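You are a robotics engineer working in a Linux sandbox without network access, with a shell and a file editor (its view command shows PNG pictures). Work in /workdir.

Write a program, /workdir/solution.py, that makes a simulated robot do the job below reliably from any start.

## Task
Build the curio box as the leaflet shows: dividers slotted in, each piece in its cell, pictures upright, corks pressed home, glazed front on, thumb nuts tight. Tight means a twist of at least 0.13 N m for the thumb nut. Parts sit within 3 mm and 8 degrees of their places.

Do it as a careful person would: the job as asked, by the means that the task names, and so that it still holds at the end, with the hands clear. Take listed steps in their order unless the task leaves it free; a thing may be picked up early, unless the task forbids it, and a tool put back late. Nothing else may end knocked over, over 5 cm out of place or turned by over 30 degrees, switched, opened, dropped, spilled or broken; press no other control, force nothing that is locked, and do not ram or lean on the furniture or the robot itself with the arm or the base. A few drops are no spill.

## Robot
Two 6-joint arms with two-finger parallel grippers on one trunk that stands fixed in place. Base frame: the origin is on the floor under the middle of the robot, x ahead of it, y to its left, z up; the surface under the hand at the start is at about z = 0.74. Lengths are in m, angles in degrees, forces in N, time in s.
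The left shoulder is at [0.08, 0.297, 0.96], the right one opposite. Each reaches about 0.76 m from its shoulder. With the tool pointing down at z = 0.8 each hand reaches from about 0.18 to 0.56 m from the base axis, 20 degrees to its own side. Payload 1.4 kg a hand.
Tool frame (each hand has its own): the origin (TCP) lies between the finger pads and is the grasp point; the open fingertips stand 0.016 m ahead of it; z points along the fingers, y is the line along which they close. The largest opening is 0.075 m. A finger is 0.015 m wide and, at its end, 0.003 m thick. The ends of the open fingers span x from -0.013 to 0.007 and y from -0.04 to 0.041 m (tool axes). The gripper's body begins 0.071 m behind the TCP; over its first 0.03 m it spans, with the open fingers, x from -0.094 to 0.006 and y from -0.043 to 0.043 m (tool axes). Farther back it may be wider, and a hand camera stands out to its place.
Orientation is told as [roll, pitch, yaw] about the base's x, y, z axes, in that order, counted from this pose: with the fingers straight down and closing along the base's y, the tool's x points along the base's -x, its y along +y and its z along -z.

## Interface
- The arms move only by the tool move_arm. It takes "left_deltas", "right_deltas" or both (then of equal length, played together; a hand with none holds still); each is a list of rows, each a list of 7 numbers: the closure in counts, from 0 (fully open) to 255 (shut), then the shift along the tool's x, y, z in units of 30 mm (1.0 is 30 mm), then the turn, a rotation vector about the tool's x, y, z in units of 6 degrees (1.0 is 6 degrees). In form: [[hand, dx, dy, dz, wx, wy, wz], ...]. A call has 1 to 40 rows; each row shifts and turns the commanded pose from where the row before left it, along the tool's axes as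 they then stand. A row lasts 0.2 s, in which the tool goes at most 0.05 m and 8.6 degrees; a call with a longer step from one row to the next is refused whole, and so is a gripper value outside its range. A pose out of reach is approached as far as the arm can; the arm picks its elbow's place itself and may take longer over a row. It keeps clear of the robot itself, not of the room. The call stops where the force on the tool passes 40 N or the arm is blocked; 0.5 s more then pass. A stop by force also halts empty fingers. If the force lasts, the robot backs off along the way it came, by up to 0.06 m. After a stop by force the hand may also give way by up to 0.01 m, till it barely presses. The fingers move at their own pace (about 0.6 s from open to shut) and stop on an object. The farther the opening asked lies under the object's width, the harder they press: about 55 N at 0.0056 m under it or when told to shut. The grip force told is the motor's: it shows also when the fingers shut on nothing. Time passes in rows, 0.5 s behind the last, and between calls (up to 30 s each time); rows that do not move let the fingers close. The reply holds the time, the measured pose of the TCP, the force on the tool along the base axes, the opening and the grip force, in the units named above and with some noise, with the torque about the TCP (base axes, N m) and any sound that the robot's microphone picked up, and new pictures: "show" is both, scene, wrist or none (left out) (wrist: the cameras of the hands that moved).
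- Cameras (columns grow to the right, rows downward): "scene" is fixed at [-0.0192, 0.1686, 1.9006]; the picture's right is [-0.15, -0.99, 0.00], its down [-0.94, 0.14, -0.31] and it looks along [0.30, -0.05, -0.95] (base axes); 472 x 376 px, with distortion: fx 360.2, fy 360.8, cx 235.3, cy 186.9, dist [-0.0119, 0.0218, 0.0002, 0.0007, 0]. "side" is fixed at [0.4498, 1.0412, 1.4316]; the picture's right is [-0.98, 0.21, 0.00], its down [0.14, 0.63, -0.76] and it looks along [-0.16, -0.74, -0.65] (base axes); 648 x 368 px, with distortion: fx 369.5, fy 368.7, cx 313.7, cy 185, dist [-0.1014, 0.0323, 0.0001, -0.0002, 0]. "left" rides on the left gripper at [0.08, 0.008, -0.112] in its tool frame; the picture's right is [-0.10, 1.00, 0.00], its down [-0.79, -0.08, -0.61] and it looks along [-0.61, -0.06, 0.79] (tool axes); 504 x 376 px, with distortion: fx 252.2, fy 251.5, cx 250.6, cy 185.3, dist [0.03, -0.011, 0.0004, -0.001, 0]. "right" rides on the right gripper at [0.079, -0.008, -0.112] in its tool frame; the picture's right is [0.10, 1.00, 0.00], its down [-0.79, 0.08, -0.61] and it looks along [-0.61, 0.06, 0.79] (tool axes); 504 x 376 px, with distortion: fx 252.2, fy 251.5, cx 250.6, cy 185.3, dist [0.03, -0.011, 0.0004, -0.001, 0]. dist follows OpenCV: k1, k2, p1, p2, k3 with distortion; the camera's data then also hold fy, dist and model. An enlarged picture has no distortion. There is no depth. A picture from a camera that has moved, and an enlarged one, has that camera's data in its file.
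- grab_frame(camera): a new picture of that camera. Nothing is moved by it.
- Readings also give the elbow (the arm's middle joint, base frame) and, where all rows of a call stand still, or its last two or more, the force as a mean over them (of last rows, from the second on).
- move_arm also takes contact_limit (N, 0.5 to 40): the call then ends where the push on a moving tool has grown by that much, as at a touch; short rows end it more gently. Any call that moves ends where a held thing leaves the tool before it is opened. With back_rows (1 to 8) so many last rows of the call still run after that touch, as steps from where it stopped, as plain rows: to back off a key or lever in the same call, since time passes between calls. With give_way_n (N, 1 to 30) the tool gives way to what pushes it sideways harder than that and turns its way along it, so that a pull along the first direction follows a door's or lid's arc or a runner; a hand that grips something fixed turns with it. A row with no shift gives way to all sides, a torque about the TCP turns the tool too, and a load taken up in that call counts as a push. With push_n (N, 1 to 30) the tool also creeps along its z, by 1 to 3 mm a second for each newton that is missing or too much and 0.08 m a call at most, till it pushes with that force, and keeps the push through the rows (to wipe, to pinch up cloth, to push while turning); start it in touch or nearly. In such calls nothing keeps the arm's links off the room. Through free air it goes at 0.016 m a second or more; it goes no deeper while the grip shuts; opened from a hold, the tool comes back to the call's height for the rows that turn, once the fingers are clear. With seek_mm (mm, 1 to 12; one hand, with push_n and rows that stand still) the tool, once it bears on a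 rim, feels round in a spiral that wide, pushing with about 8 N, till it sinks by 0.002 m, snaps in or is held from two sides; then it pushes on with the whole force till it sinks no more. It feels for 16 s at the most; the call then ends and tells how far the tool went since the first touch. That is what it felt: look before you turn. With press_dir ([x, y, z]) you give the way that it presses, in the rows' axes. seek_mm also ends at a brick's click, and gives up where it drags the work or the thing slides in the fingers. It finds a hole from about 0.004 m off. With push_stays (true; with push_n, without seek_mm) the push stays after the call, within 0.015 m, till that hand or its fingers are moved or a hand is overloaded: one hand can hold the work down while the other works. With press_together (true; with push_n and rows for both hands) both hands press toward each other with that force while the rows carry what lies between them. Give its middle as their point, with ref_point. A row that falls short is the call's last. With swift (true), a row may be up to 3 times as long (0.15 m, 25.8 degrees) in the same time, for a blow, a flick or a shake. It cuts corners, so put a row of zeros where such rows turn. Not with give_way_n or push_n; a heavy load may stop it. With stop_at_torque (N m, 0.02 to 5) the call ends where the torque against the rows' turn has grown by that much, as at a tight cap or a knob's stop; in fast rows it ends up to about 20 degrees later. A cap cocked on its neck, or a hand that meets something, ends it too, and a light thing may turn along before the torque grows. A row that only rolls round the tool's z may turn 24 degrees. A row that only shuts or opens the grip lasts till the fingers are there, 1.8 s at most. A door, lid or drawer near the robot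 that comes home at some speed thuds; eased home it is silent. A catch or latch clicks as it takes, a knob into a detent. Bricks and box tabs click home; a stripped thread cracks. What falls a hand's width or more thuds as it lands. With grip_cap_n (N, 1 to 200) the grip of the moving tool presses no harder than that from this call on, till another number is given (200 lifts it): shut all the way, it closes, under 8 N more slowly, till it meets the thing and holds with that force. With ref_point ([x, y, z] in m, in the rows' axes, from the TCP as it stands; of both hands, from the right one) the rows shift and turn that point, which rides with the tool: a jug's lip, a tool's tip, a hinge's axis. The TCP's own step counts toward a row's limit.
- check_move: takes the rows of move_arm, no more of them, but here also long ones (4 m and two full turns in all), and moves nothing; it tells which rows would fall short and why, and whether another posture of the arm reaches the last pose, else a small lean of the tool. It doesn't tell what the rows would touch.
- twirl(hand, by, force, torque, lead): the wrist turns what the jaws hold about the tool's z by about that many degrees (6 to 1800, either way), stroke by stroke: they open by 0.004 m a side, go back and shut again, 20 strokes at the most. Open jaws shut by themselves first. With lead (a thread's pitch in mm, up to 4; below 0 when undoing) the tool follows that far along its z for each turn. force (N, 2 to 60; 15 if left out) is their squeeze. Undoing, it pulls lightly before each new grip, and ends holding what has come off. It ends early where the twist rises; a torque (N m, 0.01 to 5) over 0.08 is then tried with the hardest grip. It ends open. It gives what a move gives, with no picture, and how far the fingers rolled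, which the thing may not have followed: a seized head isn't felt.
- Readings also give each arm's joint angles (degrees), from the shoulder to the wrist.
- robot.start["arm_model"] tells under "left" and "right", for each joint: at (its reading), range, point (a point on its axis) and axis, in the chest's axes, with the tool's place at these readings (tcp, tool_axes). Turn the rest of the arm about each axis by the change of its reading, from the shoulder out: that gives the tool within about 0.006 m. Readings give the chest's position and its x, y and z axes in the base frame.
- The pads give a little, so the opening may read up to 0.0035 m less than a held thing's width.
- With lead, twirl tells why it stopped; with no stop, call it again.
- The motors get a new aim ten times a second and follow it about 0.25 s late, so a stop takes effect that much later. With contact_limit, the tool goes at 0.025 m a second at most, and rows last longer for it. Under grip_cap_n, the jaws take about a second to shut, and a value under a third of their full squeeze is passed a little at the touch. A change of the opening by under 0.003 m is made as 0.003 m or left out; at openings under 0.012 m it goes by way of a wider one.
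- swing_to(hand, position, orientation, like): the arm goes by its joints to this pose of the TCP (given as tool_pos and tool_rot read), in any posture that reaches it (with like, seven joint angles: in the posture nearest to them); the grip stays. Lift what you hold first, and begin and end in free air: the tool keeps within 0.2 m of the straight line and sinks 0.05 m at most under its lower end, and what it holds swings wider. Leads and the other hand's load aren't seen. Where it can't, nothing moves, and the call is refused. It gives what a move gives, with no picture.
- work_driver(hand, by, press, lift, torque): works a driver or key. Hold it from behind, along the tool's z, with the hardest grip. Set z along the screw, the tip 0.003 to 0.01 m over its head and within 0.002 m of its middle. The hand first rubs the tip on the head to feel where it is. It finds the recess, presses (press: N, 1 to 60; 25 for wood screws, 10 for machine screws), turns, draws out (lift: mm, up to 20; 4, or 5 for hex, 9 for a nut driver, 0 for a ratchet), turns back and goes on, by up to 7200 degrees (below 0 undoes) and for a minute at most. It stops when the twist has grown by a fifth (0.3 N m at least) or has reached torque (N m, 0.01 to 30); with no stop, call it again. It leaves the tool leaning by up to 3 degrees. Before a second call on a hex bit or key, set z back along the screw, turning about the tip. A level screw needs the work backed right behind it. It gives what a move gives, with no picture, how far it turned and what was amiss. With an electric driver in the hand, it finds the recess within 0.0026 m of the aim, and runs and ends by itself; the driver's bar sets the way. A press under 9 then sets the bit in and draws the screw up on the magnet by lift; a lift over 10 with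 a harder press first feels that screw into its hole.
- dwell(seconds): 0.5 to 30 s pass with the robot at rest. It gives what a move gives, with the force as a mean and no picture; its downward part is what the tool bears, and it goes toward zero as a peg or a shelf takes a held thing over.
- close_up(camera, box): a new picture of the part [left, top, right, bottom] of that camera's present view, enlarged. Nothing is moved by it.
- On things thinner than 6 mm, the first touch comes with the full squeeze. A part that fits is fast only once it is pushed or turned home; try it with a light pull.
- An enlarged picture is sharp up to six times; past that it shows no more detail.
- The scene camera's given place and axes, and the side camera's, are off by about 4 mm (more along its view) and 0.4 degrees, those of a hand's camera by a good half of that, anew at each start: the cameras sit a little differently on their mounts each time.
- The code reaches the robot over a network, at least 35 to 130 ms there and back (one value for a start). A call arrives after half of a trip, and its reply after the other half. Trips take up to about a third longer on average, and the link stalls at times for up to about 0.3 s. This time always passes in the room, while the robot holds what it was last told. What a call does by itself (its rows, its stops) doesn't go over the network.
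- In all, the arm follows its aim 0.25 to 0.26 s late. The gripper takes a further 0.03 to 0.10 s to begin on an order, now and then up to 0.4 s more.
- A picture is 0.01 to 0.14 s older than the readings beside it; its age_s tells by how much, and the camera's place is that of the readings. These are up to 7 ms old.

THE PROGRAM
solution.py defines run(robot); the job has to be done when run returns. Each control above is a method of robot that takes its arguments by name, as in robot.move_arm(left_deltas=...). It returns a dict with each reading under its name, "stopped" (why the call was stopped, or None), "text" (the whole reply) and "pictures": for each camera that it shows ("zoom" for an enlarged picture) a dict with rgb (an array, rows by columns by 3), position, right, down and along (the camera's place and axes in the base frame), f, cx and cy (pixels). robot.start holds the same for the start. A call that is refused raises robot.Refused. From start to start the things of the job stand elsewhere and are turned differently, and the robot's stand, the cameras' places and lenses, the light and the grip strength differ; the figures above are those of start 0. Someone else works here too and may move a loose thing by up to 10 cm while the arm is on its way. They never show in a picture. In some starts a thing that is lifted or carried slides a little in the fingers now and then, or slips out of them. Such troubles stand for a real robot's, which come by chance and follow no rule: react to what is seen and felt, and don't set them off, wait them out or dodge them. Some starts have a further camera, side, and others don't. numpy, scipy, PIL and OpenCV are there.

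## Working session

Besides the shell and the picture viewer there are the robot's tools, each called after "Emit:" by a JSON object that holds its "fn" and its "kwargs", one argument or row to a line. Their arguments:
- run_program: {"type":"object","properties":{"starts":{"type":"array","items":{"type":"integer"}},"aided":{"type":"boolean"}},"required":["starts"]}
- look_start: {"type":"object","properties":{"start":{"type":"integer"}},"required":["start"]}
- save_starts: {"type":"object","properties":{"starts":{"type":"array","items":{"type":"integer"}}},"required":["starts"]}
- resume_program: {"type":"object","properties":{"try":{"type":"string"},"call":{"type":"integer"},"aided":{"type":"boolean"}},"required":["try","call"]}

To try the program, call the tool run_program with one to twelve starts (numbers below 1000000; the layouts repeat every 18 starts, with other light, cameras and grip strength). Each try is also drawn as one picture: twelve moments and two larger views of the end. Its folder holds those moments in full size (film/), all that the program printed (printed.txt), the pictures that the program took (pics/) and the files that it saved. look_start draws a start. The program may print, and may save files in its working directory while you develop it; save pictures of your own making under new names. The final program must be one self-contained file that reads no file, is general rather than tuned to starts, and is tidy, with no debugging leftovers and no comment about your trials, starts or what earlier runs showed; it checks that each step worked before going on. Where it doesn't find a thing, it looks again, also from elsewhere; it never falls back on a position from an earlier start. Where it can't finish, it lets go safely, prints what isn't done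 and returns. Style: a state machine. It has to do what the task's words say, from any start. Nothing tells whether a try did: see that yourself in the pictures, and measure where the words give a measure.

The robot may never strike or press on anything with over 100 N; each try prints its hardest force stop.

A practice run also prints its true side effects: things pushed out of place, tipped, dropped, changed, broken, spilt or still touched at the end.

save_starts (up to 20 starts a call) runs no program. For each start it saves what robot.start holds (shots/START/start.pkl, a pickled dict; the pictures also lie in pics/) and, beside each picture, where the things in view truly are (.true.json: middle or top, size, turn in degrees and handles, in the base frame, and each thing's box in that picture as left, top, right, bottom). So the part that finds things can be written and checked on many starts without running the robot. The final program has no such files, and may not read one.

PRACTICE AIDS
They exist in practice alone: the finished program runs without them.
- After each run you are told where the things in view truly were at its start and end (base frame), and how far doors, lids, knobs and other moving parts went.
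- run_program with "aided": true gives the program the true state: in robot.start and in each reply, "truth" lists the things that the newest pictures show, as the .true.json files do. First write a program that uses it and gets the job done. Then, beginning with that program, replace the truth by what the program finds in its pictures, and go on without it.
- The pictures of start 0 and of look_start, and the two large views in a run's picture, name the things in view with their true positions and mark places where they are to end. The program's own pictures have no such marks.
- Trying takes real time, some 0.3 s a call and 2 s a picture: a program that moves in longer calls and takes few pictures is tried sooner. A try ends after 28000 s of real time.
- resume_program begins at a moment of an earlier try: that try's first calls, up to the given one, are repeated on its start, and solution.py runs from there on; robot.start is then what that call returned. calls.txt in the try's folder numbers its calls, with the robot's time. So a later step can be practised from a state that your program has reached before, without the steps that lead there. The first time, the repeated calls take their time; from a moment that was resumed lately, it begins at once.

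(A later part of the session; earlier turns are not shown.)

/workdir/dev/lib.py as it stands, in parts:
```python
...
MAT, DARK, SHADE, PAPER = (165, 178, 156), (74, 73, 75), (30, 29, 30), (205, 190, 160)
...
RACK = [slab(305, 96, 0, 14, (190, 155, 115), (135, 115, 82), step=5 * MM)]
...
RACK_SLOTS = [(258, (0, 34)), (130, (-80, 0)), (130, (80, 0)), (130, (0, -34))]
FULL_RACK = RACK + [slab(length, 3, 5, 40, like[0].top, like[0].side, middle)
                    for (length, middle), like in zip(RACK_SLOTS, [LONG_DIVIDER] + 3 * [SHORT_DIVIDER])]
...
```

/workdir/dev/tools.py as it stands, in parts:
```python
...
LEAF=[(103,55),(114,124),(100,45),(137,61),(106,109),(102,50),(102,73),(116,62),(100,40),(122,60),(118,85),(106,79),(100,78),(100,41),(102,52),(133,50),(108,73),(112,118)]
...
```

```bash
cd /workdir
cat exp/e8.py exp/e11.py exp/e12.py exp/e13.py
```

```text
def run(robot):
    x=Y(robot); x.setup(); rng=np.random.default_rng(1)
    try:
        x.park('left'); x.park('right'); x.calibrate('right')
        for name in ('green jar','fish block','red reel'):
            p=x.part(name)
            if p.kind=='block': p.turns=[0,np.pi]
            _,A,G1,goal,G=x.plan(p,['right']); x.say(name,'q',A.angles(x.cal.case()@goal@G)/DEG)
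            held=x.pick(p,A,G1,G,cap=40); depth=p.entry-FLOOR*MM
            W=x.aim(A,p,held,goal,depth+.012); held=x.inhand(A,p,held,'_held2',[(W@inv(goal),CASE)]); H=inv(held)
            c=x.cal.case(); W=c@goal; R=rot_z(bearing('right',W[:3,3]))
            def where():
                pic=A.picture(); scen=[TABLE,x.hand(A),(A.pose@held,p.bulk)]+[(o.pose,o.solids) for o in x.parts if o.placed]
                f=Fit([pic],c,CASE,scen,[.004]*3+[.01]*3,axes=W,rounds=(7,4,2,2)); P=c@inv(f.pose)@A.pose@held
                return np.r_[(P[:3,3]-W[:3,3])@R/MM,rotvec(P[:3,:3]@W[:3,:3].T)@R/DEG]
            def peck(off,press=.004):
                at_=lambda z:A.angles(shifted(W,R@[*off,z])@H)
                q1=at_(depth+.008); way=np.sign(at_(depth)-q1); way[[0,4,5]]=1
                back=q1-way*DEG*np.array([.7,1.0,1.2,1.0,.8,.8])*[1,.5,.5,.5,1,1]
                qs=[inverse('right',raised(A.command,.012)),back,back,q1,q1,at_(depth+.004),at_(depth),at_(depth-press)]
                A.send([forward('right',q)[0] for q in qs])
            off=np.zeros(2)
            for k in range(20):
                want=np.zeros(2) if k<8 else rng.uniform(-1.3,1.3,2)*MM
                peck(off+want); w=where(); out=[]
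                if k in(0,1,2,3): off-=(w[:2]*MM-want)*.8
                if k>=8 and w[2]>depth/MM-1.5:
                    b=A.command; A.send([shifted(b,R@[2.5*MM*np.cos(t),4*MM*np.sin(t),0]) for t in np.arange(12)*np.pi/3]+[b]); out=where()[:3]
                x.say(k,'want',want/MM,'got',w,'F',A.force[2],out)
            for k in range(12):
                peck(off+rng.uniform(-1,1,2)*MM*(k>0)); w=where()
                if w[2]<depth/MM-1.5: break
            A.send([raised(A.command,-depth*k/4) for k in (1,2,3,4)])
            x.say('final',k,where()); x.inhand(A,p,held,'_held3',[(W@inv(goal),CASE)]); A.jaws(A.width+.008); A.line(raised(A.pose,.07)); p.pose=x.cal.case()@goal; p.placed=True
            r=robot.grab_frame(camera='right'); x.say([t for t in r['truth'] if t['name'] in(tname(p),)])
    finally: x.save()
def run(robot):
    x=Z(robot); x.setup()
    try:
        x.park('left'); x.park('right'); x.calibrate('right'); x.park('right'); x.calibrate('left'); x.park('left')
        for i,p in enumerate(x.parts[:4]):
            _,A,G1,goal,G=x.plan(p,['right']); x.say(p.name,'q',A.angles(x.cal.case()@goal@G)/DEG,'G',G[:3,3]/MM,np.arccos(-G[2,2])/DEG)
            held=x.pick(p,A,G1,G,cap=200); depth=p.entry-goal[2,3]; c=x.cal.case(); W=c@goal; L=p.points[:,0].max()
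            cam=x.watch(A,p,W,inv(held)); x.go(A,raised(W,.065)@inv(held),apply(held,p.points))
            end=np.sign(G[0,3]) if abs(G[0,3])>.012 else np.sign(G[0,0]); h0=held
            def where(tag=None,wide=False):
                nonlocal held
                tool,held=x.both(A,p,held,cam,tag,wide); P=inv(W)@tool@held; e=(apply(P,[[end*L,0,0],[-end*L,0,0]])-[[end*L,0,depth],[-end*L,0,depth]])/MM
                return tool,e,f'{e[0]*[end,1,1]} {e[1,1:]} bank {rotvec(P[:3,:3])[0]/DEG:.1f} h {mmdeg(held@inv(h0))[[0,1,2,4,5]]} {x.fit.score:.2f} F {A.force}'
            x.say('hover',where(f'{i}a',True)[2]); h0=held
            def pose(back,side,z,rise,swing=0): return W@at(end*L-end*back,side,depth+z)@frame(rot_z(-end*swing/2/L)@rot_y(end*rise/2/L))@at(-end*L)
            bias=np.zeros(6); A.line(pose(.001,0,.012,.007)@inv(held))
            for j in range(8):
                T=pose(.001,0,.003,.007)@inv(held); x.come_down(A,T,bias); tool,e,t=where(); x.say(' up',t)
                bias+=(A.angles(T)-A.angles(tool))*(1 if j==0 else .5)
                if abs(e[0,1])<.3 and abs(e[1,1])<.8 and abs(e[0,0]*end+1)<.8 and abs(e[0,2]-3)<2: break
            def cmd(*a): return forward(A.side,A.angles(pose(*a)@inv(held))+bias)[0]
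            A.send([cmd(.001,0,z,.007) for z in (0,-.002,-.004)]); _,e,t=where(f'{i}b'); x.say(' down',t)
            for amp in (.003,.0045,.006):
                if e[0,2]<-1.5: break
                A.send([cmd(.001,v,-.004,.007) for v in (amp,amp,-amp,-amp,amp,amp,-amp,-amp,0)]); _,e,t=where(); x.say(' sweep',t)
            A.send([cmd(b,0,-.005,r) for b,r in ((-.002,.007),(-.003,.005),(-.003,.002),(-.003,0),(-.003,-.002))]); _,e,t=where(); x.say(' level',t)
            for amp in (.004,.007,.010,.013):
                if e[1,2]<-1.5: break
                A.send([cmd(-.003,0,-.005,-.002,v) for v in (amp,amp,-amp,-amp,amp,amp,-amp,-amp,0)]); _,e,t=where(); x.say(' swing',t)
            for k in range(8):
                z=max(e[:,2].mean()*MM-.012,-depth-.005); A.send([cmd(0,0,v,0) for v in np.linspace(e[:,2].mean()*MM,z,4)[1:]]); last=e[:,2].mean(); _,e,t=where(); x.say(' push',t)
                if e[:,2].max()<-depth/MM+1: break
                if e[:,2].mean()>last-3: x.wiggle(A,.002); _,e,t=where(); x.say(' wig',t)
            A.jaws(.016); A.line(raised(A.pose,.06)); p.pose=W; p.placed=True
            r=robot.grab_frame(camera='left'); x.say([(t['centre'],t['tilt'],t['foot_top_z']) for t in r['truth'] if t['name'] in(tname(p),)])
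    finally: x.save()
def run(robot):
    x=V(robot)
    try:
        x.park('left'); x.park('right'); x.calibrate('left'); x.park('left'); x.calibrate('right')
        for name in ('green jar','cork'):
            p=x.part(name,2 if name=='cork' else 0)
            if name=='cork': p.pose,x.part('cork',1).pose=x.part('cork',1).pose,None
            _,A,G1,goal,G=x.plan(p,['right']); held=x.pick(p,A,G1,G); x.seat(p,A,held,goal); x.say(x.tr('right',tname(p)))
        x.ck('cork')
        A.jaws(0,grip_cap_n=200); c=x.cal.case(); W=c@p.goal; R=pointing(bearing('right',W[:3,3]),15*DEG); tip=np.array([.005,0,.016]); T=frame(R,apply(W,[0,0,.0185])-R@tip)
        A.line(raised(T,.02)); bias=np.zeros(6)
        for j in range(2): x.come_down(A,raised(T,.004),bias); bias+=A.angles(raised(T,.004))-A.angles(x.sight(A)[1])
        q0=A.angles(T)+bias; J=jacobian('right',q0,tip); K=np.array([80,80,80,40,10,10.])
        for F in (0,4,8,12,16,20,24,28,32):
            q=q0+J[:3].T@[0,0,-F]/K; ok=A.send([forward('right',q)[0]],pause=2); tool=x.sight(A)[1]
            x.say(F,'F',A.force,'dq',(q-A.q)/DEG,'tau',J[:3].T@A.force,'tip',apply(inv(W)@tool,tip)/MM,x.snd(A),A.reply['stopped'],[t for t in x.tr('right','cork') if abs(t[0][1]-W[1,3])<.02])
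            if not ok: break
        x.say(A.reply['text']); x.P['press']=dump(close_up(robot,'right',A.picture(),apply(W,p.points*2)))
        A.line(raised(T,.06)); A.jaws(.05); x.say(x.tr('right','cork','case','green')); x.P['pressed']=dump(close_up(robot,'right',A.picture(),apply(W,p.points*2))); x.park('right'); x.robot.n+=2; x.ck('front')
    finally: x.save()
def run(robot):
    x=V(robot,'front')
    try:
        p=x.part('front'); p.bulk=FRONT; _,A,G1,goal,G=x.plan(p,['left']); x.say('q',A.angles(x.cal.case()@goal@G)/DEG,'G',G[:3,3]/MM,np.arccos(-G[2,2])/DEG)
        held=x.pick(p,A,G1,G,cap=200); depth=p.entry-goal[2,3]; c=x.cal.case(); W=c@goal
        pic=A.picture(); f=Fit([pic],A.pose@held,p.solids,[TABLE,x.hand(A)],[.002,.001,.002,.01,.03,.01],axes=A.pose,reach=8); x.P['lift']=dump(pic,tool=A.pose,fit=f.pose,w=A.width)
        x.say('lift',f.score,f.count,mmdeg(inv(A.pose)@f.pose@inv(held)),x.tr('left','front')); held=inv(A.pose)@f.pose; h0=held
        x.go(A,raised(W,.05)@inv(held),apply(held,p.points)); cam=x.watch(A,p,W,inv(held)); B=x.other(A); n=0
        def where(tag):
            nonlocal held
            pic,tool=x.sight(A,[(A.pose@held,p.bulk)]); side=B.picture(); side.pose=cam; P=tool@held
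            z=close_up(x.robot,B.side,side,apply(P,p.points*1.05))
            scen=[TABLE,(c,CASE),(tool,finger_models(round(A.width/MM),UNKNOWN,1.5)+[PALM,CAMERA]),(cam@inv(B.camera)@B.pose,x.hand(B)[1])]
            f=Fit([z,pic],P,p.solids,scen,[.002,.001,.002,.01,.03,.01],axes=tool,reach=8,rounds=(5,4,3,2,2))
            x.P[tag]=dump(z,tool=tool,fit=f.pose,w=A.width); x.P[tag+'b']=dump(pic,tool=tool,fit=f.pose,w=A.width); held=inv(tool)@f.pose
            e=mmdeg(inv(W)@f.pose); x.say(tag,e,f'{x.score:.2f} {f.score:.2f}',f.count,'h',mmdeg(held@inv(h0)),'F',A.force,x.tr(B.side,'front')); return tool,e
        where('hover'); bias=np.zeros(6); A.line(raised(W,depth+.012)@inv(held))
        for j in range(8):
            T=raised(W,depth+.004)@inv(held); x.come_down(A,T,bias); tool,e=where(f'up{j}'); bias+=(A.angles(T)-A.angles(tool))*(1 if j==0 else .5)
            if norm(e[:2])<.5 and abs(e[5])<.15 and abs(e[2]-depth/MM-4)<2 and norm(e[3:5])<.7: break
        b=A.command; A.send([raised(b,-.003),raised(b,-.006),raised(b,-.009)]); where('down'); x.wiggle(A,.002); where('wig')
        b=A.command; A.send([raised(b,-depth*k/4) for k in (1,2,3,4)]); where('push'); x.wiggle(A,.002); where('wig2')
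        A.jaws(A.width+.015); A.line(raised(A.pose,.06)); p.pose=W; p.placed=True; x.retile(); x.say(x.tr('left','front','case'))
        x.park('right'); x.robot.n+=0; x.ck('nuts')
    finally: x.save()
```

```bash
cd /workdir; cat exp/e15.py exp/e17.py; cat dev/t34.py; head -c 1500 runs/021_start11/log.txt
```

```text
def run(robot):
    x=V(robot,'twirl'); x.part('front').bulk=FRONT
    try:
        A=x.arms['left']; c=x.cal.case(); p=min(x.parts[-4:],key=lambda n:norm((c@n.goal)[:2,3]-[.3,.3])); W=x.W; held=x.held
        y0=yaw_of(A.pose@frame(DOWN)); az=bearing('left',W[:3,3]); z=.0073; bias=x.bias
        def T(yaw,z): return frame(None,W[:3,3]+UP*z)@grip_at(yaw,0,.003)
        def cmd(yaw,z,b): return forward('left',A.angles(T(yaw,z))+b)[0]
        def arc(a,b,z0,z1,bs,**kw):
            n=int(abs(b-a)/(8*DEG))+1; return A.send([cmd(a+(b-a)*k/n,z0+(z1-z0)*k/n,bs) for k in range(1,n+1)],**kw)
        def look(tag):
            pic,tool=x.sight(A,[(raised(W,z),NUT)]); zp=close_up(x.robot,'left',pic,apply(raised(W,z),(p.points-[0,0,.005])*1.6+[0,0,.005]))
            f=Fit([zp],raised(W,z),NUT,[(tool,finger_models(round(A.width/MM),UNKNOWN,1.)+[PALM])],[.0005,.0005,.003,.002,.002,.002],reach=30,blind=True,rounds=(5,4,3,2))
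            x.P[tag]=dump(zp,tool=tool,fit=f.pose)
            x.say(tag,'nut',mmdeg(inv(W)@f.pose)[:3].round(1),f'{f.score:.2f} {x.score:.2f}','in tool',apply(inv(tool),f.pose[:3,3])/MM,'F',A.force,f'w {A.width*1e3:.1f}',A.reply['left_finger_force']); return tool,f.pose[2,3]-W[2,3]
        hi,lo=az+95*DEG,az-95*DEG; x.say('q5',A.angles(T(hi,z))/DEG,A.angles(T(lo,z))/DEG)
        A.jaws(0,grip_cap_n=15); arc(y0,lo,z-.003,z-.003,0*bias); b=np.zeros(6)
        for k in range(26):
            A.jaws(.032); arc(lo,hi,z+.002,z+.002,b); A.send([cmd(hi,z,b)])
            tool,z=look(f's{k}'); b+=(A.angles(T(hi,z))-A.angles(tool))*.5
            A.jaws(0,grip_cap_n=15); out=[]; ys=np.linspace(hi,lo,2 if z>.0012 else 13)
            for a,e in zip(ys,ys[1:]): arc(a,e,z-.002,z-.002,0*b); out.append(A.torque[2]*100)
            x.say('   T',np.array(out),'F',A.force,A.reply['time'],[l for l in A.reply['text'].split('\n') if not l.startswith(('left_','right','chest','time','left j'))])
            if k==3: x.P['end']=dump(A.picture())
            if z<.002: x.ck(f'nut{k}',z=z,b=b,W=W)
            if len(out)>2 and np.mean(out[-2:])>14: break
    finally: x.save()
def run(robot):
    x=V(robot,'nut25'); x.part('front').bulk=FRONT
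    try:
        A=x.arms['left']; c=x.cal.case(); p=x.parts[-1]; W=x.W; az=bearing('left',W[:3,3]); z=.0024; b=x.b
        def T(yaw,z): return frame(None,W[:3,3]+UP*z)@grip_at(yaw,0,.003)
        def cmd(yaw,z,b): return forward('left',A.angles(T(yaw,z))+b)[0]
        def arc(a,b,z0,z1,bs,**kw):
            n=int(abs(b-a)/(8*DEG))+1; return A.send([cmd(a+(b-a)*k/n,z0+(z1-z0)*k/n,bs) for k in range(1,n+1)],**kw)
        def look(tag):
            pic,tool=x.sight(A,[(raised(W,z),NUT)]); zp=close_up(x.robot,'left',pic,apply(raised(W,z),(p.points-[0,0,.005])*1.6+[0,0,.005]))
            x.P[tag]=dump(zp,tool=tool,fit=raised(W,z)); return tool
        hi=az+40*DEG; now=az-95*DEG
        for cap in (200,201,202):
            A.jaws(.034); arc(now,hi+.1,z+.002,z+.002,b); A.send([cmd(hi,z,b)])
            for j in range(3):
                tool=look(f'{cap}_o'); b=b+(A.angles(T(hi,z))-A.angles(tool))*.6; x.come_down(A,T(hi,z),b)
            tool=look(f'{cap}_o'); x.say('in tool',apply(inv(tool),raised(W,z)[:3,3])/MM)
            A.jaws(0,grip_cap_n=200); base=A.command; y0=yaw_of(tool); ax=frame(None,A.reading[:3,3])
            for k in range(14):
                A.send([ax@at(yaw=-(k+1)*5*DEG)@inv(ax)@base],pause=1); tool=look(f'{cap}_{k}'); qc=inverse('left',A.command)
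                x.say(cap,k,'lag',(qc-A.q)/DEG,'T',A.torque*100,'F',A.force,f'w {A.width*1e3:.1f}',A.reply['left_finger_force'],[l for l in A.reply['text'].split('\n') if not l.startswith(('left_','right','chest','time','left j'))])
            now=hi-70*DEG
    finally: x.save()
from tools import *
for st in range(18):
    r=FakeRobot(st); T=truths(st); cal=Calibration(); arms={k:Arm(r,k,cal) for k in SIDES}
    t=T['black curio case'][0]; C=on_table(*t['centre'][:2],t['yaw']*DEG); leaf=on_table(C[0,3]+LEAF[st][0]*MM,C[1,3]+LEAF[st][1]*MM)
    ter=Terrain([(C,CASE[:5]),(raised(C,RIM*MM),FRONT)],leaf); out=[]
    for sx,sy in STUDS:
        P=apply(C,np.array([sx,sy,RIM+6])*MM); best=[]
        for A in arms.values():
            b=bearing(A.side,P)
            for lean in (0,8,15,22,30,40):
                ok=[]
                for y in np.arange(-130,131,10):
                    G=frame(None,P)@grip_at(b+y*DEG,lean*DEG,.005); q=A.angles(G)
                    ok.append(slack(q)>4*DEG and slack(A.angles(raised(G,.02)))>2*DEG and ter.clearance(np.vstack([apply(G,hand_points(34)),arm_points(A.side,q)]),4)>0)
                n=max(len(s) for s in ''.join('1' if o else ' ' for o in ok).split(' ')); best.append((n*10-10,-abs(lean-12),A.side[0],lean))
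        m=max(best); out.append(f'({P[0]:.2f},{P[1]:.2f}) {m[2]}{m[3]:2d}:{m[0]:3d}')
    print(st,*out)
right off [-0.1  0.1  0.4  1.1 -0.7 -2.7] sag [ 1.9  3.1 53.4] base [ 7.1 -0.4  1.3] [-0.7 -0.6] mount [ 0.7 -0.4 -0.1] [ 0.   0.1 -0. ]
left off [-0.1 -0.1  0.3  1.  -0.7  0.9] sag [ 1.2  4.3 49.2] base [ 6.2 -2.1  1.3] [ 0.  -0.1] mount [1.7 1.6 1.5] [-0.1  0.1  0.1]
long divider q [ 50.3  52.9  73.5  26.9 -18.3 -31.7] G [-5.5  0.  38.9] 29.99999999999999
long divider hover 0.76 74 [-0.1 -1.3  0.   0.  -0.   0. ]
shut [-0.2 -0.4 -0.5] c [-0.6 -0.5 -2.8] F [-1.1  0.3 -1. ] w 2.3 59.7 
watch (np.int64(-45), 48, 0.29, np.float64(0.9076923076923077), np.float64(0.6361039652734413))
hover [ 4.1  0.3 31.9] [ 2.4 28.4] bank 0.4 h [ 0.7  0.4 -2.3  0.3 -0.1] 0.82 F [-5.9 -6.6 -0.8]
 up [ 0.3 -3.3  6.4] [-3.8 14. ] bank -0.3 h [-0.2  0.1  0.  -0.  -0. ] 0.81 F [-2.3 -2.8  0.7]
 up [-1.6 -1.5  3.8] [-1.5 11.6] bank -0.3 h [-0.3  0.   0.  -0.  -0.1] 0.71 F [-0.2 -0.6  1.3]
 up [-1.6 -0.8  2.9] [-0.2 10.9] bank -0.2 h [-0.6  0.1 -0.1 -0.1 -0.1] 0.65 F [0.1 0.4 0.2]
 up [-0.7  0.5  2.4] [0.7 9.6] bank -0.1 h [-0.6 -0.1 -0.1 -0.  -0.1] 0.74 F [-0.4 -0.1  1.1]
 up [-0.5 -0.2  2.3] [0.5 9.3] bank 0.2 h [-0.6 -0.2 -0.1 -0.  -0.1] 0.73 F [0.4 0.8 0.1]
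 down [-1.7 -0.7 -3.9] [0.1 3.6] bank 0.1 h [-0.8 -0.  -0.2 -0.  -0.2] 0.83 F [ 0.  -0.6  0. ]
 level [-1.3 -0.  -7.4] [ 0.5 -4.2] bank -0.4 h [-1.  -0.1 -0.3 -0.1 -0.2] 0.85 F [-1.3 -1.6  0.6]
 push [ -1.2   0.4 -17.3] [ -0.  -17.4] bank -0.4 h [-1.   0.1 -0.7  0.1 -0.2] 0.86 F [1.3 0.8 1.8]
 push [ -0.9   0.7 -28.7] [  0.2 -30.9] bank -0.2 h [
```

```bash
cd /workdir; cat exp/e7.py; grep -l . runs/01[0-7]*/log.txt | head -20; for d in runs/01[2-5]*; do echo $d; head -c 900 $d/log.txt; done; cat exp/e14.py; tail -n +16 runs/021_start11/log.txt | cut -c1-110 | head -40
```

```text
def run(robot):
    x=Y(robot); x.setup(); rng=np.random.default_rng(1); D=[]
    try:
        x.park('left'); x.park('right'); x.calibrate('right'); A=x.arms['right']; c=x.cal.case()
        T=grip_pose(c,bearing('right',c[:3,3])+20*DEG,20*DEG,.075); A.jaws(.028); x.go(A,T); A.settle(T); home=A.command; last=[c]
        def rec(tag):
            pic=A.picture(); f=Fit([pic],c,CASE,[TABLE,x.hand(A)],[.004]*3+[.01]*3,axes=A.pose,rounds=(6,3,2))
            D.append(dict(tag=tag,t=A.reply['time'],cmd=A.command,read=A.reading,pose=A.pose,true=c@inv(f.pose)@A.pose,score=f.score,F=A.force,J=A.reply['right_joint angles']))
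        rec('start'); b=bearing('right',T[:3,3]); axes=[rot_z(b)[:,0],rot_z(b)[:,1],UP]
        for k,ax in enumerate(axes):
            for v in [1,2,3,4,5,6,5,4,3,2,1,0,-1,-2,-3,-4,-5,-6,-5,-4,-3,-2,-1,0]:
                A.send([shifted(home,ax*v*MM)]); rec(f'ramp{k}')
        for k in range(4): A.send([],pause=5); rec('wait')
        for mode in range(3):
            for k in range(14):
                o=rng.uniform(-3,3,3)*MM; P=shifted(home,o); q=inverse('right',P)
                if mode==0: A.send([P])
                if mode==1: A.send([forward('right',q+a*DEG*np.array([1,1,-1,1,1,1]))[0] for a in (.6,-.6,.45,-.45,.3,-.3,.15,-.15,0)])
                if mode==2: A.send([raised(P,.008),raised(P,.008),raised(P,.004),P])
                rec(f'mode{mode}')
    finally: pickle.dump(D,open('fine.pkl','wb'))
runs/010_start11/log.txt
runs/011_start10/log.txt
runs/012_start4/log.txt
runs/013_start4/log.txt
runs/014_start11/log.txt
runs/015_start11/log.txt
runs/016_start11/log.txt
runs/017_start11/log.txt
runs/012_start4
right 1 0.28 512 -1.0 [-2.6  3.5 -8.   1.9 -2.7 -5.7] fing 1.00 99 [-0.2 -0.   0.4]
right off [-1.   0.4 -1.2  6.7 -1.1 -0.6] sag [ 4.9 -2.1 24.3] base [16.8 -0.3 -7.6] [ 0.8 -0.3] mount [-0.3  0.1 -0. ] [0.1 0.2 0.1]
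rack 0.9110512129380054 [ 3.2 -2.5 -4.6 -0.4  0.2 -0.2]
push rack      t=39 pos [ 6.9 -0.8 -4. ] cmd-read [ 8.2 -1.   0.1] F [-4.9 -0.7  1.1] T [ 0. -3. -1.] w 0.0 38.2 
push rack      t=40 pos [16.8  0.1 -4. ] cmd-read [12.8 -2.1 -2.6] F [-4.6 -0.1  3.4] T [-1. -2. -4.] w 0.0 38.9 
push rack      t=41 pos [34.5  1.2 -4.3] cmd-read [ 9.8 -3.4 -6. ] F [-8.  -1.   2.5] T [-2. -8. -2.] w 0.0 38.1 
push rack      t=42 pos [47.6  2.4 -1. ] cmd-read [ 11.1  -5.  -12.4] F [-11.4  -3.1   2. ] T [ 0. -3. -2.] w 0.0 38.8 
rack 0.21772151898734177 [ 7.1 -4.1 17.7  0.6  0.  -0.9]
(90, 20, 28) [ 10.6  69.5  40.4  34.3 -16.6 -86.5]
at             t=58 pos [1.5 0.7 5.2] cmd-read [-0.3 -1.runs/013_start4
right 1 0.47 328 -1.0 [  6.8 -11.4  10.7   0.4   3.2  -0.8] fing 0.79 99 [-0.1 -0.   0.3]
right off [-1.   0.4 -0.9  6.1 -1.1 -0.6] sag [ 5.  -1.5 24.2] base [17.  -0.8 -4.4] [ 0.7 -0.2] mount [-0.3 -0.1  0.1] [0.1 0.2 0.1]
rack 0.9159891598915989 [ 3.5 -0.6 -2.5 -0.1  0.1 -0.2]
(90, 10, 30) [ 14.1  71.9  41.1  30.3  -5.3 -84.2]
at [1.1 0.3 2.6] c [-0.4  0.2 -3.9] F [-3.5 -1.5 -0.7] w 24.1 0.1 
shut [ 0.2 -0.2  3.6] c [ 0.4  0.7 -4.7] F [2.7 0.8 1. ] w 4.4 12.5 
shut [ 0.  -0.2  3.5] c [ 0.5  0.7 -4.6] F [1.4 0.3 1.7] w 4.4 12.1 
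lift 39 [-0.5 -0.7  4.3] c [ 1.5  1.2 -0.4] F [-4.3 -0.7 -1.2] w 4.4 12.1 
lift 38 [-1.1 -0.6  7.5] c [2.6 1.1 1.5] F [-3.3 -1.7 -1.2] w 4.1 11.0 
lift 37 [-2.6 -0.8 11.9] c [4.4 1.2 2.3] F [-4.4 -0.7 -1.8] w 3.7 8.7 
lift 36 [-1.8 -0.8 13.9] c [4.1 1.2 5.4] F [ 2.   0.2 -2.1] w 3.7 9.0 
lift 36 [-3.3 -1.9 19.2] c [6.  2.2 5.2] F [-3.7 -0.8 -0.3] w 3.4 6.9 
liftruns/014_start11
right off [-0.1 -0.   0.4  1.  -0.8 -2.8] sag [ 1.5  2.1 57. ] base [ 6.9 -0.6  2.2] [-1.  -0.3] mount [ 0.9 -0.5 -0.2] [-0.1 -0.  -0.1]
green jar q [ 42.3  50.4  79.3  34.1 -14.6 -42. ]
green jar hover 0.89 71 [-2.6 -0.6  2.2 -0.1  0.2 -0. ]
at [-0.4 -1.   0.2] c [ 0.2 -1.  -2.9] F [-0.1 -0.3  0.4] w 50.0 0.0 
shut [-1.2 -2.5 -1.1] c [ 1.   0.5 -1.5] F [-2.5 -1.3  1.3] w 26.0 23.9 
lifted [-1.4 -2.  53.1] c [1.3 1.9 2. ] F [ 0.6 -0.1 -3.1] w 26.0 23.7 
inhand 0.64 61 [ 1.3 -0.9  0.7 -0.2 -0.5  0.1]
aim 0.73 357 [ 0.7  1.7 -0.4  0.  -0.1  0.2]
inhand 0.13 54 [ 0.9  1.1 -0.8 -0.8 -0.2  0.2]
off [-0. -0.] above [-0.2 -0.5  8.3 -0.2  0.1 -0. ] down [-0.2 -0.4  6.5] [-1.1 -2.2  4.1] [-0.3 -1.1  1.9] [-0.4 -1.1  1.8] [-0.3 -1.2  1.8]
off [ 0. -0.] above [-0.5 -0.9  7.1 -0.1 -0.1 -0.1] down [-0.2 -1.   6. ] [-0.7 -0.9  2.1] [-0.3 -1.3  2.5] [-0.4 -1.3  2.6] [-0.2 -1.4  2.3]
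off [0.6 0.8] aboveruns/015_start11
right off [-0.   0.1  0.3  1.  -0.7 -2.6] sag [ 1.3  3.2 52.1] base [ 7.5 -1.4  1.3] [-0.9 -0.5] mount [ 1.  -0.3 -0.5] [-0.  -0.  -0.1]
green jar q [ 42.3  50.4  79.2  34.2 -14.6 -42. ]
green jar hover 0.88 72 [-2.8 -2.   1.9 -0.1  0.1  0. ]
at [-0.4 -0.2 -0.1] c [ 0.2 -1.2 -2.1] F [-1.7 -2.6  0.8] w 50.0 0.1 
shut [-0.3 -1.7 -0.9] c [ 0.1  0.3 -1.2] F [-0.2 -1.1  1.7] w 26.0 22.9 
lifted [-1.2 -1.  52.2] c [1.1 0.9 2.8] F [-0.2  0.5 -0.9] w 26.0 22.3 
inhand 0.67 58 [ 0.8 -1.1  1.2  0.1 -2.2  0. ]
aim 0.75 396 [ 0.5  1.2  0.4 -0.1 -0.1  0.3]
inhand 0.57 53 [ 0.3 -0.1 -0.  -0.2 -0.8  0.1]
off [-0. -0.] [-0.1  2.5 10.9] [1.3 2.5 6. ] [2.3 2.2 1.9] [0.9 1.7 5.7 1.  0.  0. ] [-1.6 -1.9  4.2]
off [ 1.  -0.3] [ 0.8  2.7 11. ] [3.3 1.9 6.3] [3.6 4.4 0.6] [ 2.4  1.4  5.7  1.2 -0.2  0.1] [-2.8 -2.3  2.7]
off [1.2 1.6] [ 1.2  4.8 11.2] [2.3 4.2 6.3] [5.5 4.7 1. ] [2.7 2.8 5.9 0.8 0.  0.3] [-2.2 def run(robot):
    x=V(robot,'nuts'); x.part('front').bulk=FRONT
    try:
        A=x.arms['left']; p=x.part('thumb nut',2); c=x.cal.case()
        p=min(x.parts[-4:],key=lambda n:norm((c@n.goal)[:2,3]-[.3,.3])); p.pose=on_table(.452,.332); x.retile(p)
        p.grips=lambda:[(0,grip_at(0,0,p.tips))]
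        _,A,G1,goal,G=x.plan(p,['left']); x.say('q',A.angles(c@goal@G)/DEG,'G',G[:3,3]/MM)
        held=x.pick(p,A,G1,G,cap=40); x.say(x.tr('left','nut'))
        where,bias=x.seat(p,A,held,goal,down=False); W=c@goal
        def look(tag):
            x.P[tag]=dump(close_up(x.robot,'left',A.picture(),apply(A.pose@held,(p.points-[0,0,.005])*2+[0,0,.005])),tool=A.pose)
            x.say(tag,where()[1],f'{x.score:.2f}','F',A.force,'T',A.torque*100,f'w {A.width*1e3:.1f}',x.tr('left','nut'),A.reply['stopped'])
        look('n up'); b=A.command; A.send([raised(b,-.003),raised(b,-.005),raised(b,-.008)]); look('n down'); x.wiggle(A,.0015); look('n wig')
        x.ck('twirl',held=held,bias=bias,W=W)
        for k in range(6):
            r=x.robot.twirl(hand='left',by=720,force=15,lead=.8); A.take(r); A.command=A.reading
            x.say([l for l in r['text'].split('\n') if not l.startswith(('left_','right','chest'))]); look(f'n tw{k}')
    finally: x.save()
 push [ -0.9   0.7 -28.7] [  0.2 -30.9] bank -0.2 h [-1.   0.1 -0.8  0.2 -0.2] 0.75 F [1.7 0.2 0.1]
 push [ -2.   -0.2 -33.7] [ -0.5 -34.1] bank -0.4 h [-1.1  0.  -0.8  0.2 -0.3] 0.81 F [0.4 0.2 4. ]
 push [ -2.1  -0.2 -33.7] [ -0.5 -34. ] bank -0.4 h [-1.2  0.1 -0.8  0.2 -0.3] 0.81 F [0.1 0.4 3.2]
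 wig [ -2.4  -0.7 -33.8] [ -0.3 -33.7] bank -0.4 h [-1.5 -0.  -0.7  0.4 -0.4] 0.77 F [1.6 0.  3. ]
 push [ -2.5  -0.8 -33.9] [ -0.2 -33.6] bank -0.5 h [-1.6 -0.  -0.7  0.4 -0.4] 0.80 F [0.2 1.1 3.4]
 wig [ -2.5  -1.7 -34.5] [ -0.2 -33.5] bank -0.4 h [-1.4 -0.5 -0.5  0.4 -0.6] 0.85 F [-1.1 -0.3  2.4]
 push [ -2.5  -2.  -34.7] [ -0.2 -33.5] bank -0.3 h [-1.3 -0.7 -0.5  0.4 -0.7] 0.85 F [ 0.1 -0.3  4.9]
 wig [ -2.4  -2.1 -34.8] [ -0.4 -33.6] bank -0.3 h [-1.2 -1.  -0.4  0.6 -0.7] 0.85 F [-1.7 -2.6  3.2]
 push [ -2.4  -2.3 -35. ] [ -0.4 -33.6] bank -0.3 h [-1.2 -1.1 -0.3  0.6 -0.8] 0.86 F [-3.3 -4.1  4.4]
 wig [ -2.4  -2.3 -35.1] [ -0.5 -33.6] bank -0.4 h [-1.2 -1.3 -0.3  0.8 -0.8] 0.86 F [-0.4 -1.6  3.2]
 push [ -2.4  -2.4 -35.2] [ -0.6 -33.6] bank -0.4 h [-1.1 -1.5 -0.3  0.8 -0.8] 0.86 F [-2.3 -3.3  2.9]
 wig [ -2.5  -2.4 -35.3] [ -0.6 -33.6] bank -0.3 h [-1.1 -1.6 -0.2  0.8 -0.8] 0.86 F [-1.7 -3.2  2.9]
[([0.384, 0.13, 0.764], 0, [0.746, 0.781])]
short divider q [68.2 66.8 50.9 38.4 43.9 63.5] G [-24.4   0.   37.2] 48.0
short divider hover 0.90 80 [-0.1 -0.1  0.2  0.   0.  -0.2]
shut [-0.2 -0.3  1.3] c [-2.5 -0.7 -2.2] F [0.  0.6 1. ] w 2.1 60.2 
watch (np.int64(-75), 48, 0.29, np.float64(0.9393939393939394), np.float64(0.9487791265842886))
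hover [ 2.6 -1.8 31.1] [-0.5 29.4] bank -0.3 h [-2.6 -0.1 -3.1  0.6 -0. ] 0.88 F [-0.1  0.   1.4]
 up [-2.   0.1  8.2] [ 1.1 17.2] bank 0.4 h [ 0.1  0.5 -2.3 -0.9  0. ] 0.32 F [-0.1 -0.9 -0.1]
 up [-0.8 -0.4  3.7] [-0.9  9. ] bank -0.1 h [-0.7  1.3 -3.5  0.1  0. ] 0.22 F [ 0.2 -0.2  0.6]
 up [-1.8  0.2  3.9] [ 0.2 11.3] bank 0.3 h [-0.8  1.7 -3.6  0.1  0. ] 0.27 F [0.4 2.1 0.6]
 down [-0.8  1.  -3.4] [1.3 4.2] bank 0.4 h [-1.   1.7 -2.9 -0.   0. ] 0.18 F [-3.4 -8.8  0.9]
 level [ 1.   0.7 -5.9] [ 0.9 -4.4] bank 0.2 h [-0.7  2.1 -1.5 -0.4  0. ] 0.19 F [-2.5 -8.6 -0.6]
 push [  1.2   1.7 -13.4] [  1.6 -12.6] bank 0.2 h [-0.5  2.1 -2.8 -0.1  0. ] 0.23 F [0.1 1.1 1. ]
 push [  1.2   2.2 -23.7] [  1.2 -22.7] bank 0.0 h [ 0.9  1.8 -3.5  0.1  0. ] 0.26 F [0.2 2.8 1. ]
 push [  1.3   2.3 -32.3] [  1.9 -30.7] bank -0.1 h [ 1.4  1.8 -4.  -0.3  0. ] 0.19 F [0.2 1.1 3.1]
 push [  1.2   2.3 -32.3] [  2.3 -30.6] bank -0.1 h [ 1.5  1.8 -4.2 -0.4  0. ] 0.18 F [-0.5 -0.4  3.2]
 wig [  1.    2.1 -32.3] [  1.9 -30.8] bank -0.4 h [ 1.3  1.8 -3.9 -0.1  0. ] 0.20 F [-1.6 -3.5  3.1]
 push [  1.    2.1 -32.3] [  2.5 -30.6] bank -0.3 h [ 1.5  1.8 -4.2 -0.2  0. ] 0.22 F [-2.3 -6.7  3.3]
 wig [  0.8   2.1 -32.2] [  2.6 -30.7] bank -0.3 h [ 1.6  1.8 -4.3 -0.   0. ] 0.21 F [-1.9 -5.9  3.8]
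 push [  1.    2.7 -32.1] [  2.5 -30.7] bank -0.3 h [ 1.1  1.8 -3.9  0.   0. ] 0.19 F [0.5 7.4 2.6]
 wig [  1.1   2.6 -32.1] [  2.6 -30.7] bank -0.2 h [ 1.2  1.8 -3.9  0.2  0. ] 0.20 F [ -3.4 -10.    4.3]
 push [  1.1   2.2 -32.2] [  2.8 -31.4] bank -0.1 h [ 1.7  1.8 -4.3  0.5  0. ] 0.20 F [-4.  -8.6  3.7]
 wig [  1.4   3.  -31.9] [  3.4 -31.4] bank -0.3 h [ 1.6  1.7 -4.6  0.7  0. ] 0.18 F [-1.5 -4.6  3. ]
 push [  1.2   2.  -32.2] [  2.9 -31.4] bank -0.2 h [ 1.7  1.8 -4.3  1.   0. ] 0.22 F [-0.4  1.4  4.9]
 wig [  1.4   2.9 -31.9] [  3.  -31.5] bank -0.6 h [ 1.5  1.7 -4.7  1.1  0. ] 0.20 F [-1.9 -3.3  3.8]
[([0.525, -0.154, 0.762], 0, [0.745, 0.78]), ([0.528, -0.314, 0.762], 0, [0.745, 0.78]), ([0.386, 0.194, 0.764
short divider q [54.3 46.1 83.6 36.4 16.2 56.5] G [-36.3   0.   39.1] 19.999999999999993
short divider hover 0.94 66 [0.  0.5 0.1 0.  0.  0.2]
shut [ 0.1 -0.7 -0.6] c [-2.2  0.5 -2.9] F [-1.7 -0.5 -0.1] w 2.1 59.7 
```

```bash
cd /workdir; cat exp/e5.py | cut -c1-260; tail -c +880 runs/013_start4/log.txt | head -c 2200; cat dev/t21.py | cut -c1-260
```

```text
def run(robot):
    x=Y(robot); x.setup(); rng=np.random.default_rng(1)
    try:
        x.park('left'); x.park('right'); x.calibrate('right')
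        for name in ('green jar','fish block','red reel'):
            p=x.part(name); _,A,G1,goal,G=x.plan(p,['right']); x.say(name,'q',A.angles(x.cal.case()@goal@G)/DEG)
            held=x.pick(p,A,G1,G); depth=p.entry-FLOOR*MM
            W=x.aim(A,p,held,goal,depth+.012); held=x.inhand(A,p,held,'_held2',[(W@inv(goal),CASE)])
            where=lambda:mmdeg(frame(None,-W[:3,3])@A.pose@held@frame(W[:3,:3].T))
            def above(off):
                T=shifted(W,[*off,depth+.003])@inv(held); A.line(raised(T,.006)); A.line(T); A.settle(T,.5*MM,1*MM,4); return T
            for off in (0,0,1,1,2,2):
                a=rng.uniform(0,6.28); o=off*MM*np.array([np.cos(a),np.sin(a)]); above(o); w0=where()
                base=A.command; A.send([raised(base,-k*(depth+.007)/4) for k in (1,2,3,4)]); w1=where(); F=A.force; base=A.command
                out=[]
                for r in (3,5,8):
                    if where()[2]<1.5: break
                    A.send([shifted(base,r*MM*np.array([np.cos(t),np.sin(t),0])) for t in np.arange(12)*np.pi/3]+[base]); out.append(where()[:3])
                x.say('off',o/MM,'above',w0,'down',w1[:3],F,*out)
            for off in (1.5,2.5):
                a=rng.uniform(0,6.28); o=off*MM*np.array([np.cos(a),np.sin(a)]); above(o); w0=where(); t0=A.reply['time']
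                A.send([],pause=2,push_n=6,seek_mm=5,press_dir=[float(v) for v in -A.command[2,:3]]); x.say('seek',w0[:3],where(),A.force,A.reply['time']-t0,A.reply['stopped'],A.reply['text'][:300].replace('\n','|'))
                A.command=A.reading
            above([0,0]); A.send([raised(A.command,-depth-.006)]); x.say('final',where()); A.jaws(A.width+.008); A.line(raised(A.pose,.07)); p.pose=x.cal.case()@goal; p.placed=True
            x.P[name+'_after']=dump(A.picture())
    finally: x.save()
-0.3] w 3.4 6.9 
lift 35 [-0.8 -2.6 23.2] c [4.1 2.9 6. ] F [-3.9 -0.7 -0.3] w 3.7 8.8 
lift 33 [ 0.1 -3.4 28. ] c [3.7 3.7 6.1] F [-2.5 -0.7 -1.9] w 3.7 8.0 
firm [-4.6 -3.5 28.2] c [8.1 3.7 6.4] F [-4.1 -1.7 -0.9] w 2.0 50.9 
from tools import *
for st in range(18):
    T=truths(st); cal=Calibration(); rb=FakeRobot(st); arms=[Arm(rb,k,cal) for k in SIDES]
    tp=lambda t:on_table(*t['centre'][:2],t['yaw']*DEG); C=tp(T['black curio case'][0]); leaf=on_table(C[0,3]+LEAF[st][0]*MM,C[1,3]+LEAF[st][1]*MM)
    K=tp(T['long divider'][0]); parts=kit(); T['short divider'].sort(key=lambda t:t['centre'][0])
    for p in parts:
        L=T.get(tname(p),[])
        if L: p.pose=raised(tp(L.pop(0)),5*MM*(p.kind=='divider'))
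    out=[]
    for p in parts:
        if p.pose is None: p.pose=C@p.goal; continue
        ter=Terrain([(C,CASE),(K,RACK)]+[(o.pose,o.bulk) for o in parts if o is not p and o.pose is not None and not(o.kind=='nut' and p.kind!='nut') and not (p.kind=='cork' and o.kind=='cork')],leaf)
        best=(np.inf,'-'); pk='';pl=''
        for A in arms:
            a=b=np.inf
            for c,G in p.grips():
                w=p.width(G)
                c1=easiest(A,[p.pose@at(yaw=t)@G for t in p.turns],w+.014,ter)[0]; c2=easiest(A,[C@p.goal@at(yaw=t)@G for t in p.turns],w+.007,ter)[0]
                a=min(a,c1); b=min(b,c2); best=min(best,(c+c1+c2,A.side[0].upper()))
            pk+=A.side[0]*bool(a<np.inf); pl+=A.side[0]*bool(b<np.inf)
        out.append(f'{p.name[0]}{p.kind[0]}:'+(f'{best[1]}{best[0]:.0f}' if best[0]<np.inf else f'[{pk}>{pl}]'))
        p.pose=C@p.goal
    print(st,' '.join(out))
```

```bash
cd /workdir; grep -l firm exp/*.py; cat $(grep -l firm exp/*.py | head -1) | cut -c1-240; sed -i "s/K=tp(T\['long divider'\]\[0\])/K=tp(T['long divider'][0])@at(0,-.034)/; s/leaf=on_table(C\[0,3\].*/leaf=pickle.load(open('det.pkl','rb'))[st][0]['leaf']/" dev/t21.py; cd dev; python3 t21.py
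```

```text
exp/e4.py
def run(robot):
    x=X(robot); x.setup()
    try:
        x.park('left'); x.park('right'); x.survey(); x.calibrate('right'); A=x.arms['right']
        L=x.tp('long divider'); x.extra=[(L,rack_model())]; x.retile()
        def rack(rows=(0,1,2,3)):
            for lean in (15,25,35,45,55):
                T=looking_at(A,apply(L,[0,-.04,.02]),pointing(0,lean*DEG),.22)
                if x.free(A,T): break
            x.go(A,T); f=x.see(A,L,rack_model(rows),zoom=False,sig=[.01,.01,.005,.01,.01,.05],reach=20); x.say('rack',f.score,mmdeg(inv(L)@f.pose)); return f.pose
        K=rack()
        best=None
        for bank in range(0,50,2):
            for yaw,lean in itertools.product((90,-90),(0,10)):
                R=K[:3,:3]@pointing((yaw+90)*DEG,lean*DEG,bank*DEG*np.sign(yaw)*-1*-1); 
                if R[0,2]<0 and bank: R=K[:3,:3]@pointing((yaw+90)*DEG,lean*DEG,-bank*DEG*np.sign(yaw))
                T=frame(R,apply(K,[0,0,.040-.004])-R@[0,0,.011])
                if min(slack(A.angles(T)),slack(A.angles(raised(T,.05))))>5*DEG: best=best or (T,yaw,lean,bank)
        T=best[0]; x.say(best[1:],A.angles(T)/DEG)
        A.jaws(.024); x.go(A,raised(T,.04)); A.line(raised(T,.02)); A.settle(raised(T,.02)); x.P['a']=dump(A.picture()); A.line(T); A.settle(T); x.rep(A,'at',T)
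        A.jaws(0,grip_cap_n=10); x.rep(A,'shut',T); A.send([],pause=3); x.rep(A,'shut',T); x.P['b']=dump(A.picture())
        for k in range(7): A.send([shifted(A.command,[.0005,0,.005])],pause=2); x.rep(A,f'lift {A.q[2]/DEG:.0f}',T)
        x.P['c']=dump(A.picture(),tool=A.pose); side=Picture(robot.grab_frame(camera='side')['pictures']['side']); x.P['d']=dump(close_up(robot,'side',side,[A.pose[:3,3]],5))
        A.jaws(0,grip_cap_n=40); x.rep(A,'firm',T); x.P['e']=dump(A.picture(),tool=A.pose); x.P['f']=dump(close_up(robot,'side',side,[A.pose[:3,3]],5))
    finally: x.save()
0 ld:R4 sd:L5 sd:L4 sd:[lr>l] bj:L3 rj:[lr>lr] gj:R4 cc:L3 cc:L4 rr:[lr>lr] br:R3 wb:L4 bb:[lr>l] fb:L3 ff:L3
1 ld:[>lr] sd:[>lr] sd:[>lr] sd:[>lr] bj:L3 rj:R3 gj:R3 cc:R4 cc:R3 rr:R3 br:R3 wb:R6 bb:R5 fb:[lr>lr] ff:L4
2 ld:R4 sd:R8 sd:R4 sd:R5 bj:[r>l] rj:L3 gj:R5 cc:L2 cc:R3 rr:L3 br:L3 wb:[r>l] bb:[>l] fb:R4 ff:L3
3 ld:[>lr] sd:R7 sd:[>lr] sd:[>lr] bj:L5 rj:R3 gj:R3 cc:L3 cc:L2 rr:R3 br:R3 wb:[r>l] bb:[r>lr] fb:[r>lr] ff:L3
4 ld:[>lr] sd:[>l] sd:[>lr] sd:[>lr] bj:L3 rj:L3 gj:R8 cc:[r>l] cc:L2 rr:[lr>l] br:R3 wb:[lr>l] bb:[>l] fb:R5 ff:L3
5 ld:[>lr] sd:[r>lr] sd:[>lr] sd:[>lr] bj:L3 rj:R8 gj:[>lr] cc:L3 cc:R4 rr:L4 br:R3 wb:[r>l] bb:[r>l] fb:[lr>lr] ff:L3
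6 ld:R4 sd:L5 sd:L4 sd:R7 bj:L5 rj:L3 gj:L3 cc:L3 cc:L3 rr:L4 br:L3 wb:[lr>l] bb:L3 fb:[lr>l] ff:L3
7 ld:[>lr] sd:[r>l] sd:[>lr] sd:[>l] bj:L3 rj:L3 gj:L3 cc:[r>l] cc:L2 rr:L4 br:L3 wb:[r>l] bb:[lr>l] fb:[lr>l] ff:L3
8 ld:[>lr] sd:R6 sd:R4 sd:R5 bj:L3 rj:L3 gj:[>lr] cc:L3 cc:R3 rr:L3 br:R3 wb:[r>l] bb:L5 fb:[r>lr] ff:L3
9 ld:[>lr] sd:[>lr] sd:[>lr] sd:[>lr] bj:[lr>l] rj:R4 gj:R3 cc:R4 cc:L2 rr:R4 br:R3 wb:[lr>l] bb:R7 fb:R3 ff:L3
10 ld:R3 sd:R5 sd:R4 sd:R4 bj:R8 rj:L3 gj:L3 cc:L3 cc:R2 rr:R5 br:R5 wb:[lr>l] bb:R6 fb:[r>lr] ff:L3
11 ld:R4 sd:R7 sd:R4 sd:R5 bj:[r>l] rj:L4 gj:L3 cc:L3 cc:R3 rr:L3 br:R3 wb:[lr>l] bb:[lr>lr] fb:L3 ff:L3
12 ld:[>lr] sd:[>l] sd:[>lr] sd:[>lr] bj:L3 rj:R9 gj:L5 cc:L2 cc:L3 rr:R5 br:R3 wb:[r>l] bb:[>l] fb:L3 ff:L3
13 ld:R3 sd:R4 sd:R5 sd:R4 bj:[lr>lr] rj:L5 gj:[r>lr] cc:L2 cc:L2 rr:L4 br:R4 wb:R5 bb:[r>lr] fb:L3 ff:L3
14 ld:[>lr] sd:R4 sd:R5 sd:R5 bj:R3 rj:R3 gj:R6 cc:R2 cc:L2 rr:R3 br:R7 wb:[r>lr] bb:R4 fb:R6 ff:L3
15 ld:[>lr] sd:R7 sd:R4 sd:R5 bj:R6 rj:R4 gj:R3 cc:L2 cc:R3 rr:R4 br:R3 wb:L5 bb:[r>lr] fb:[lr>lr] ff:L3
16 ld:[>lr] sd:R6 sd:[>lr] sd:[>lr] bj:[>lr] rj:R3 gj:R3 cc:L2 cc:L2 rr:R4 br:R3 wb:R5 bb:[>lr] fb:R3 ff:L3
17 ld:[>lr] sd:[r>lr] sd:[>lr] sd:[>lr] bj:L3 rj:L3 gj:L3 cc:L2 cc:L4 rr:L4 br:R3 wb:[>l] bb:[r>l] fb:[r>lr] ff:L3
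```

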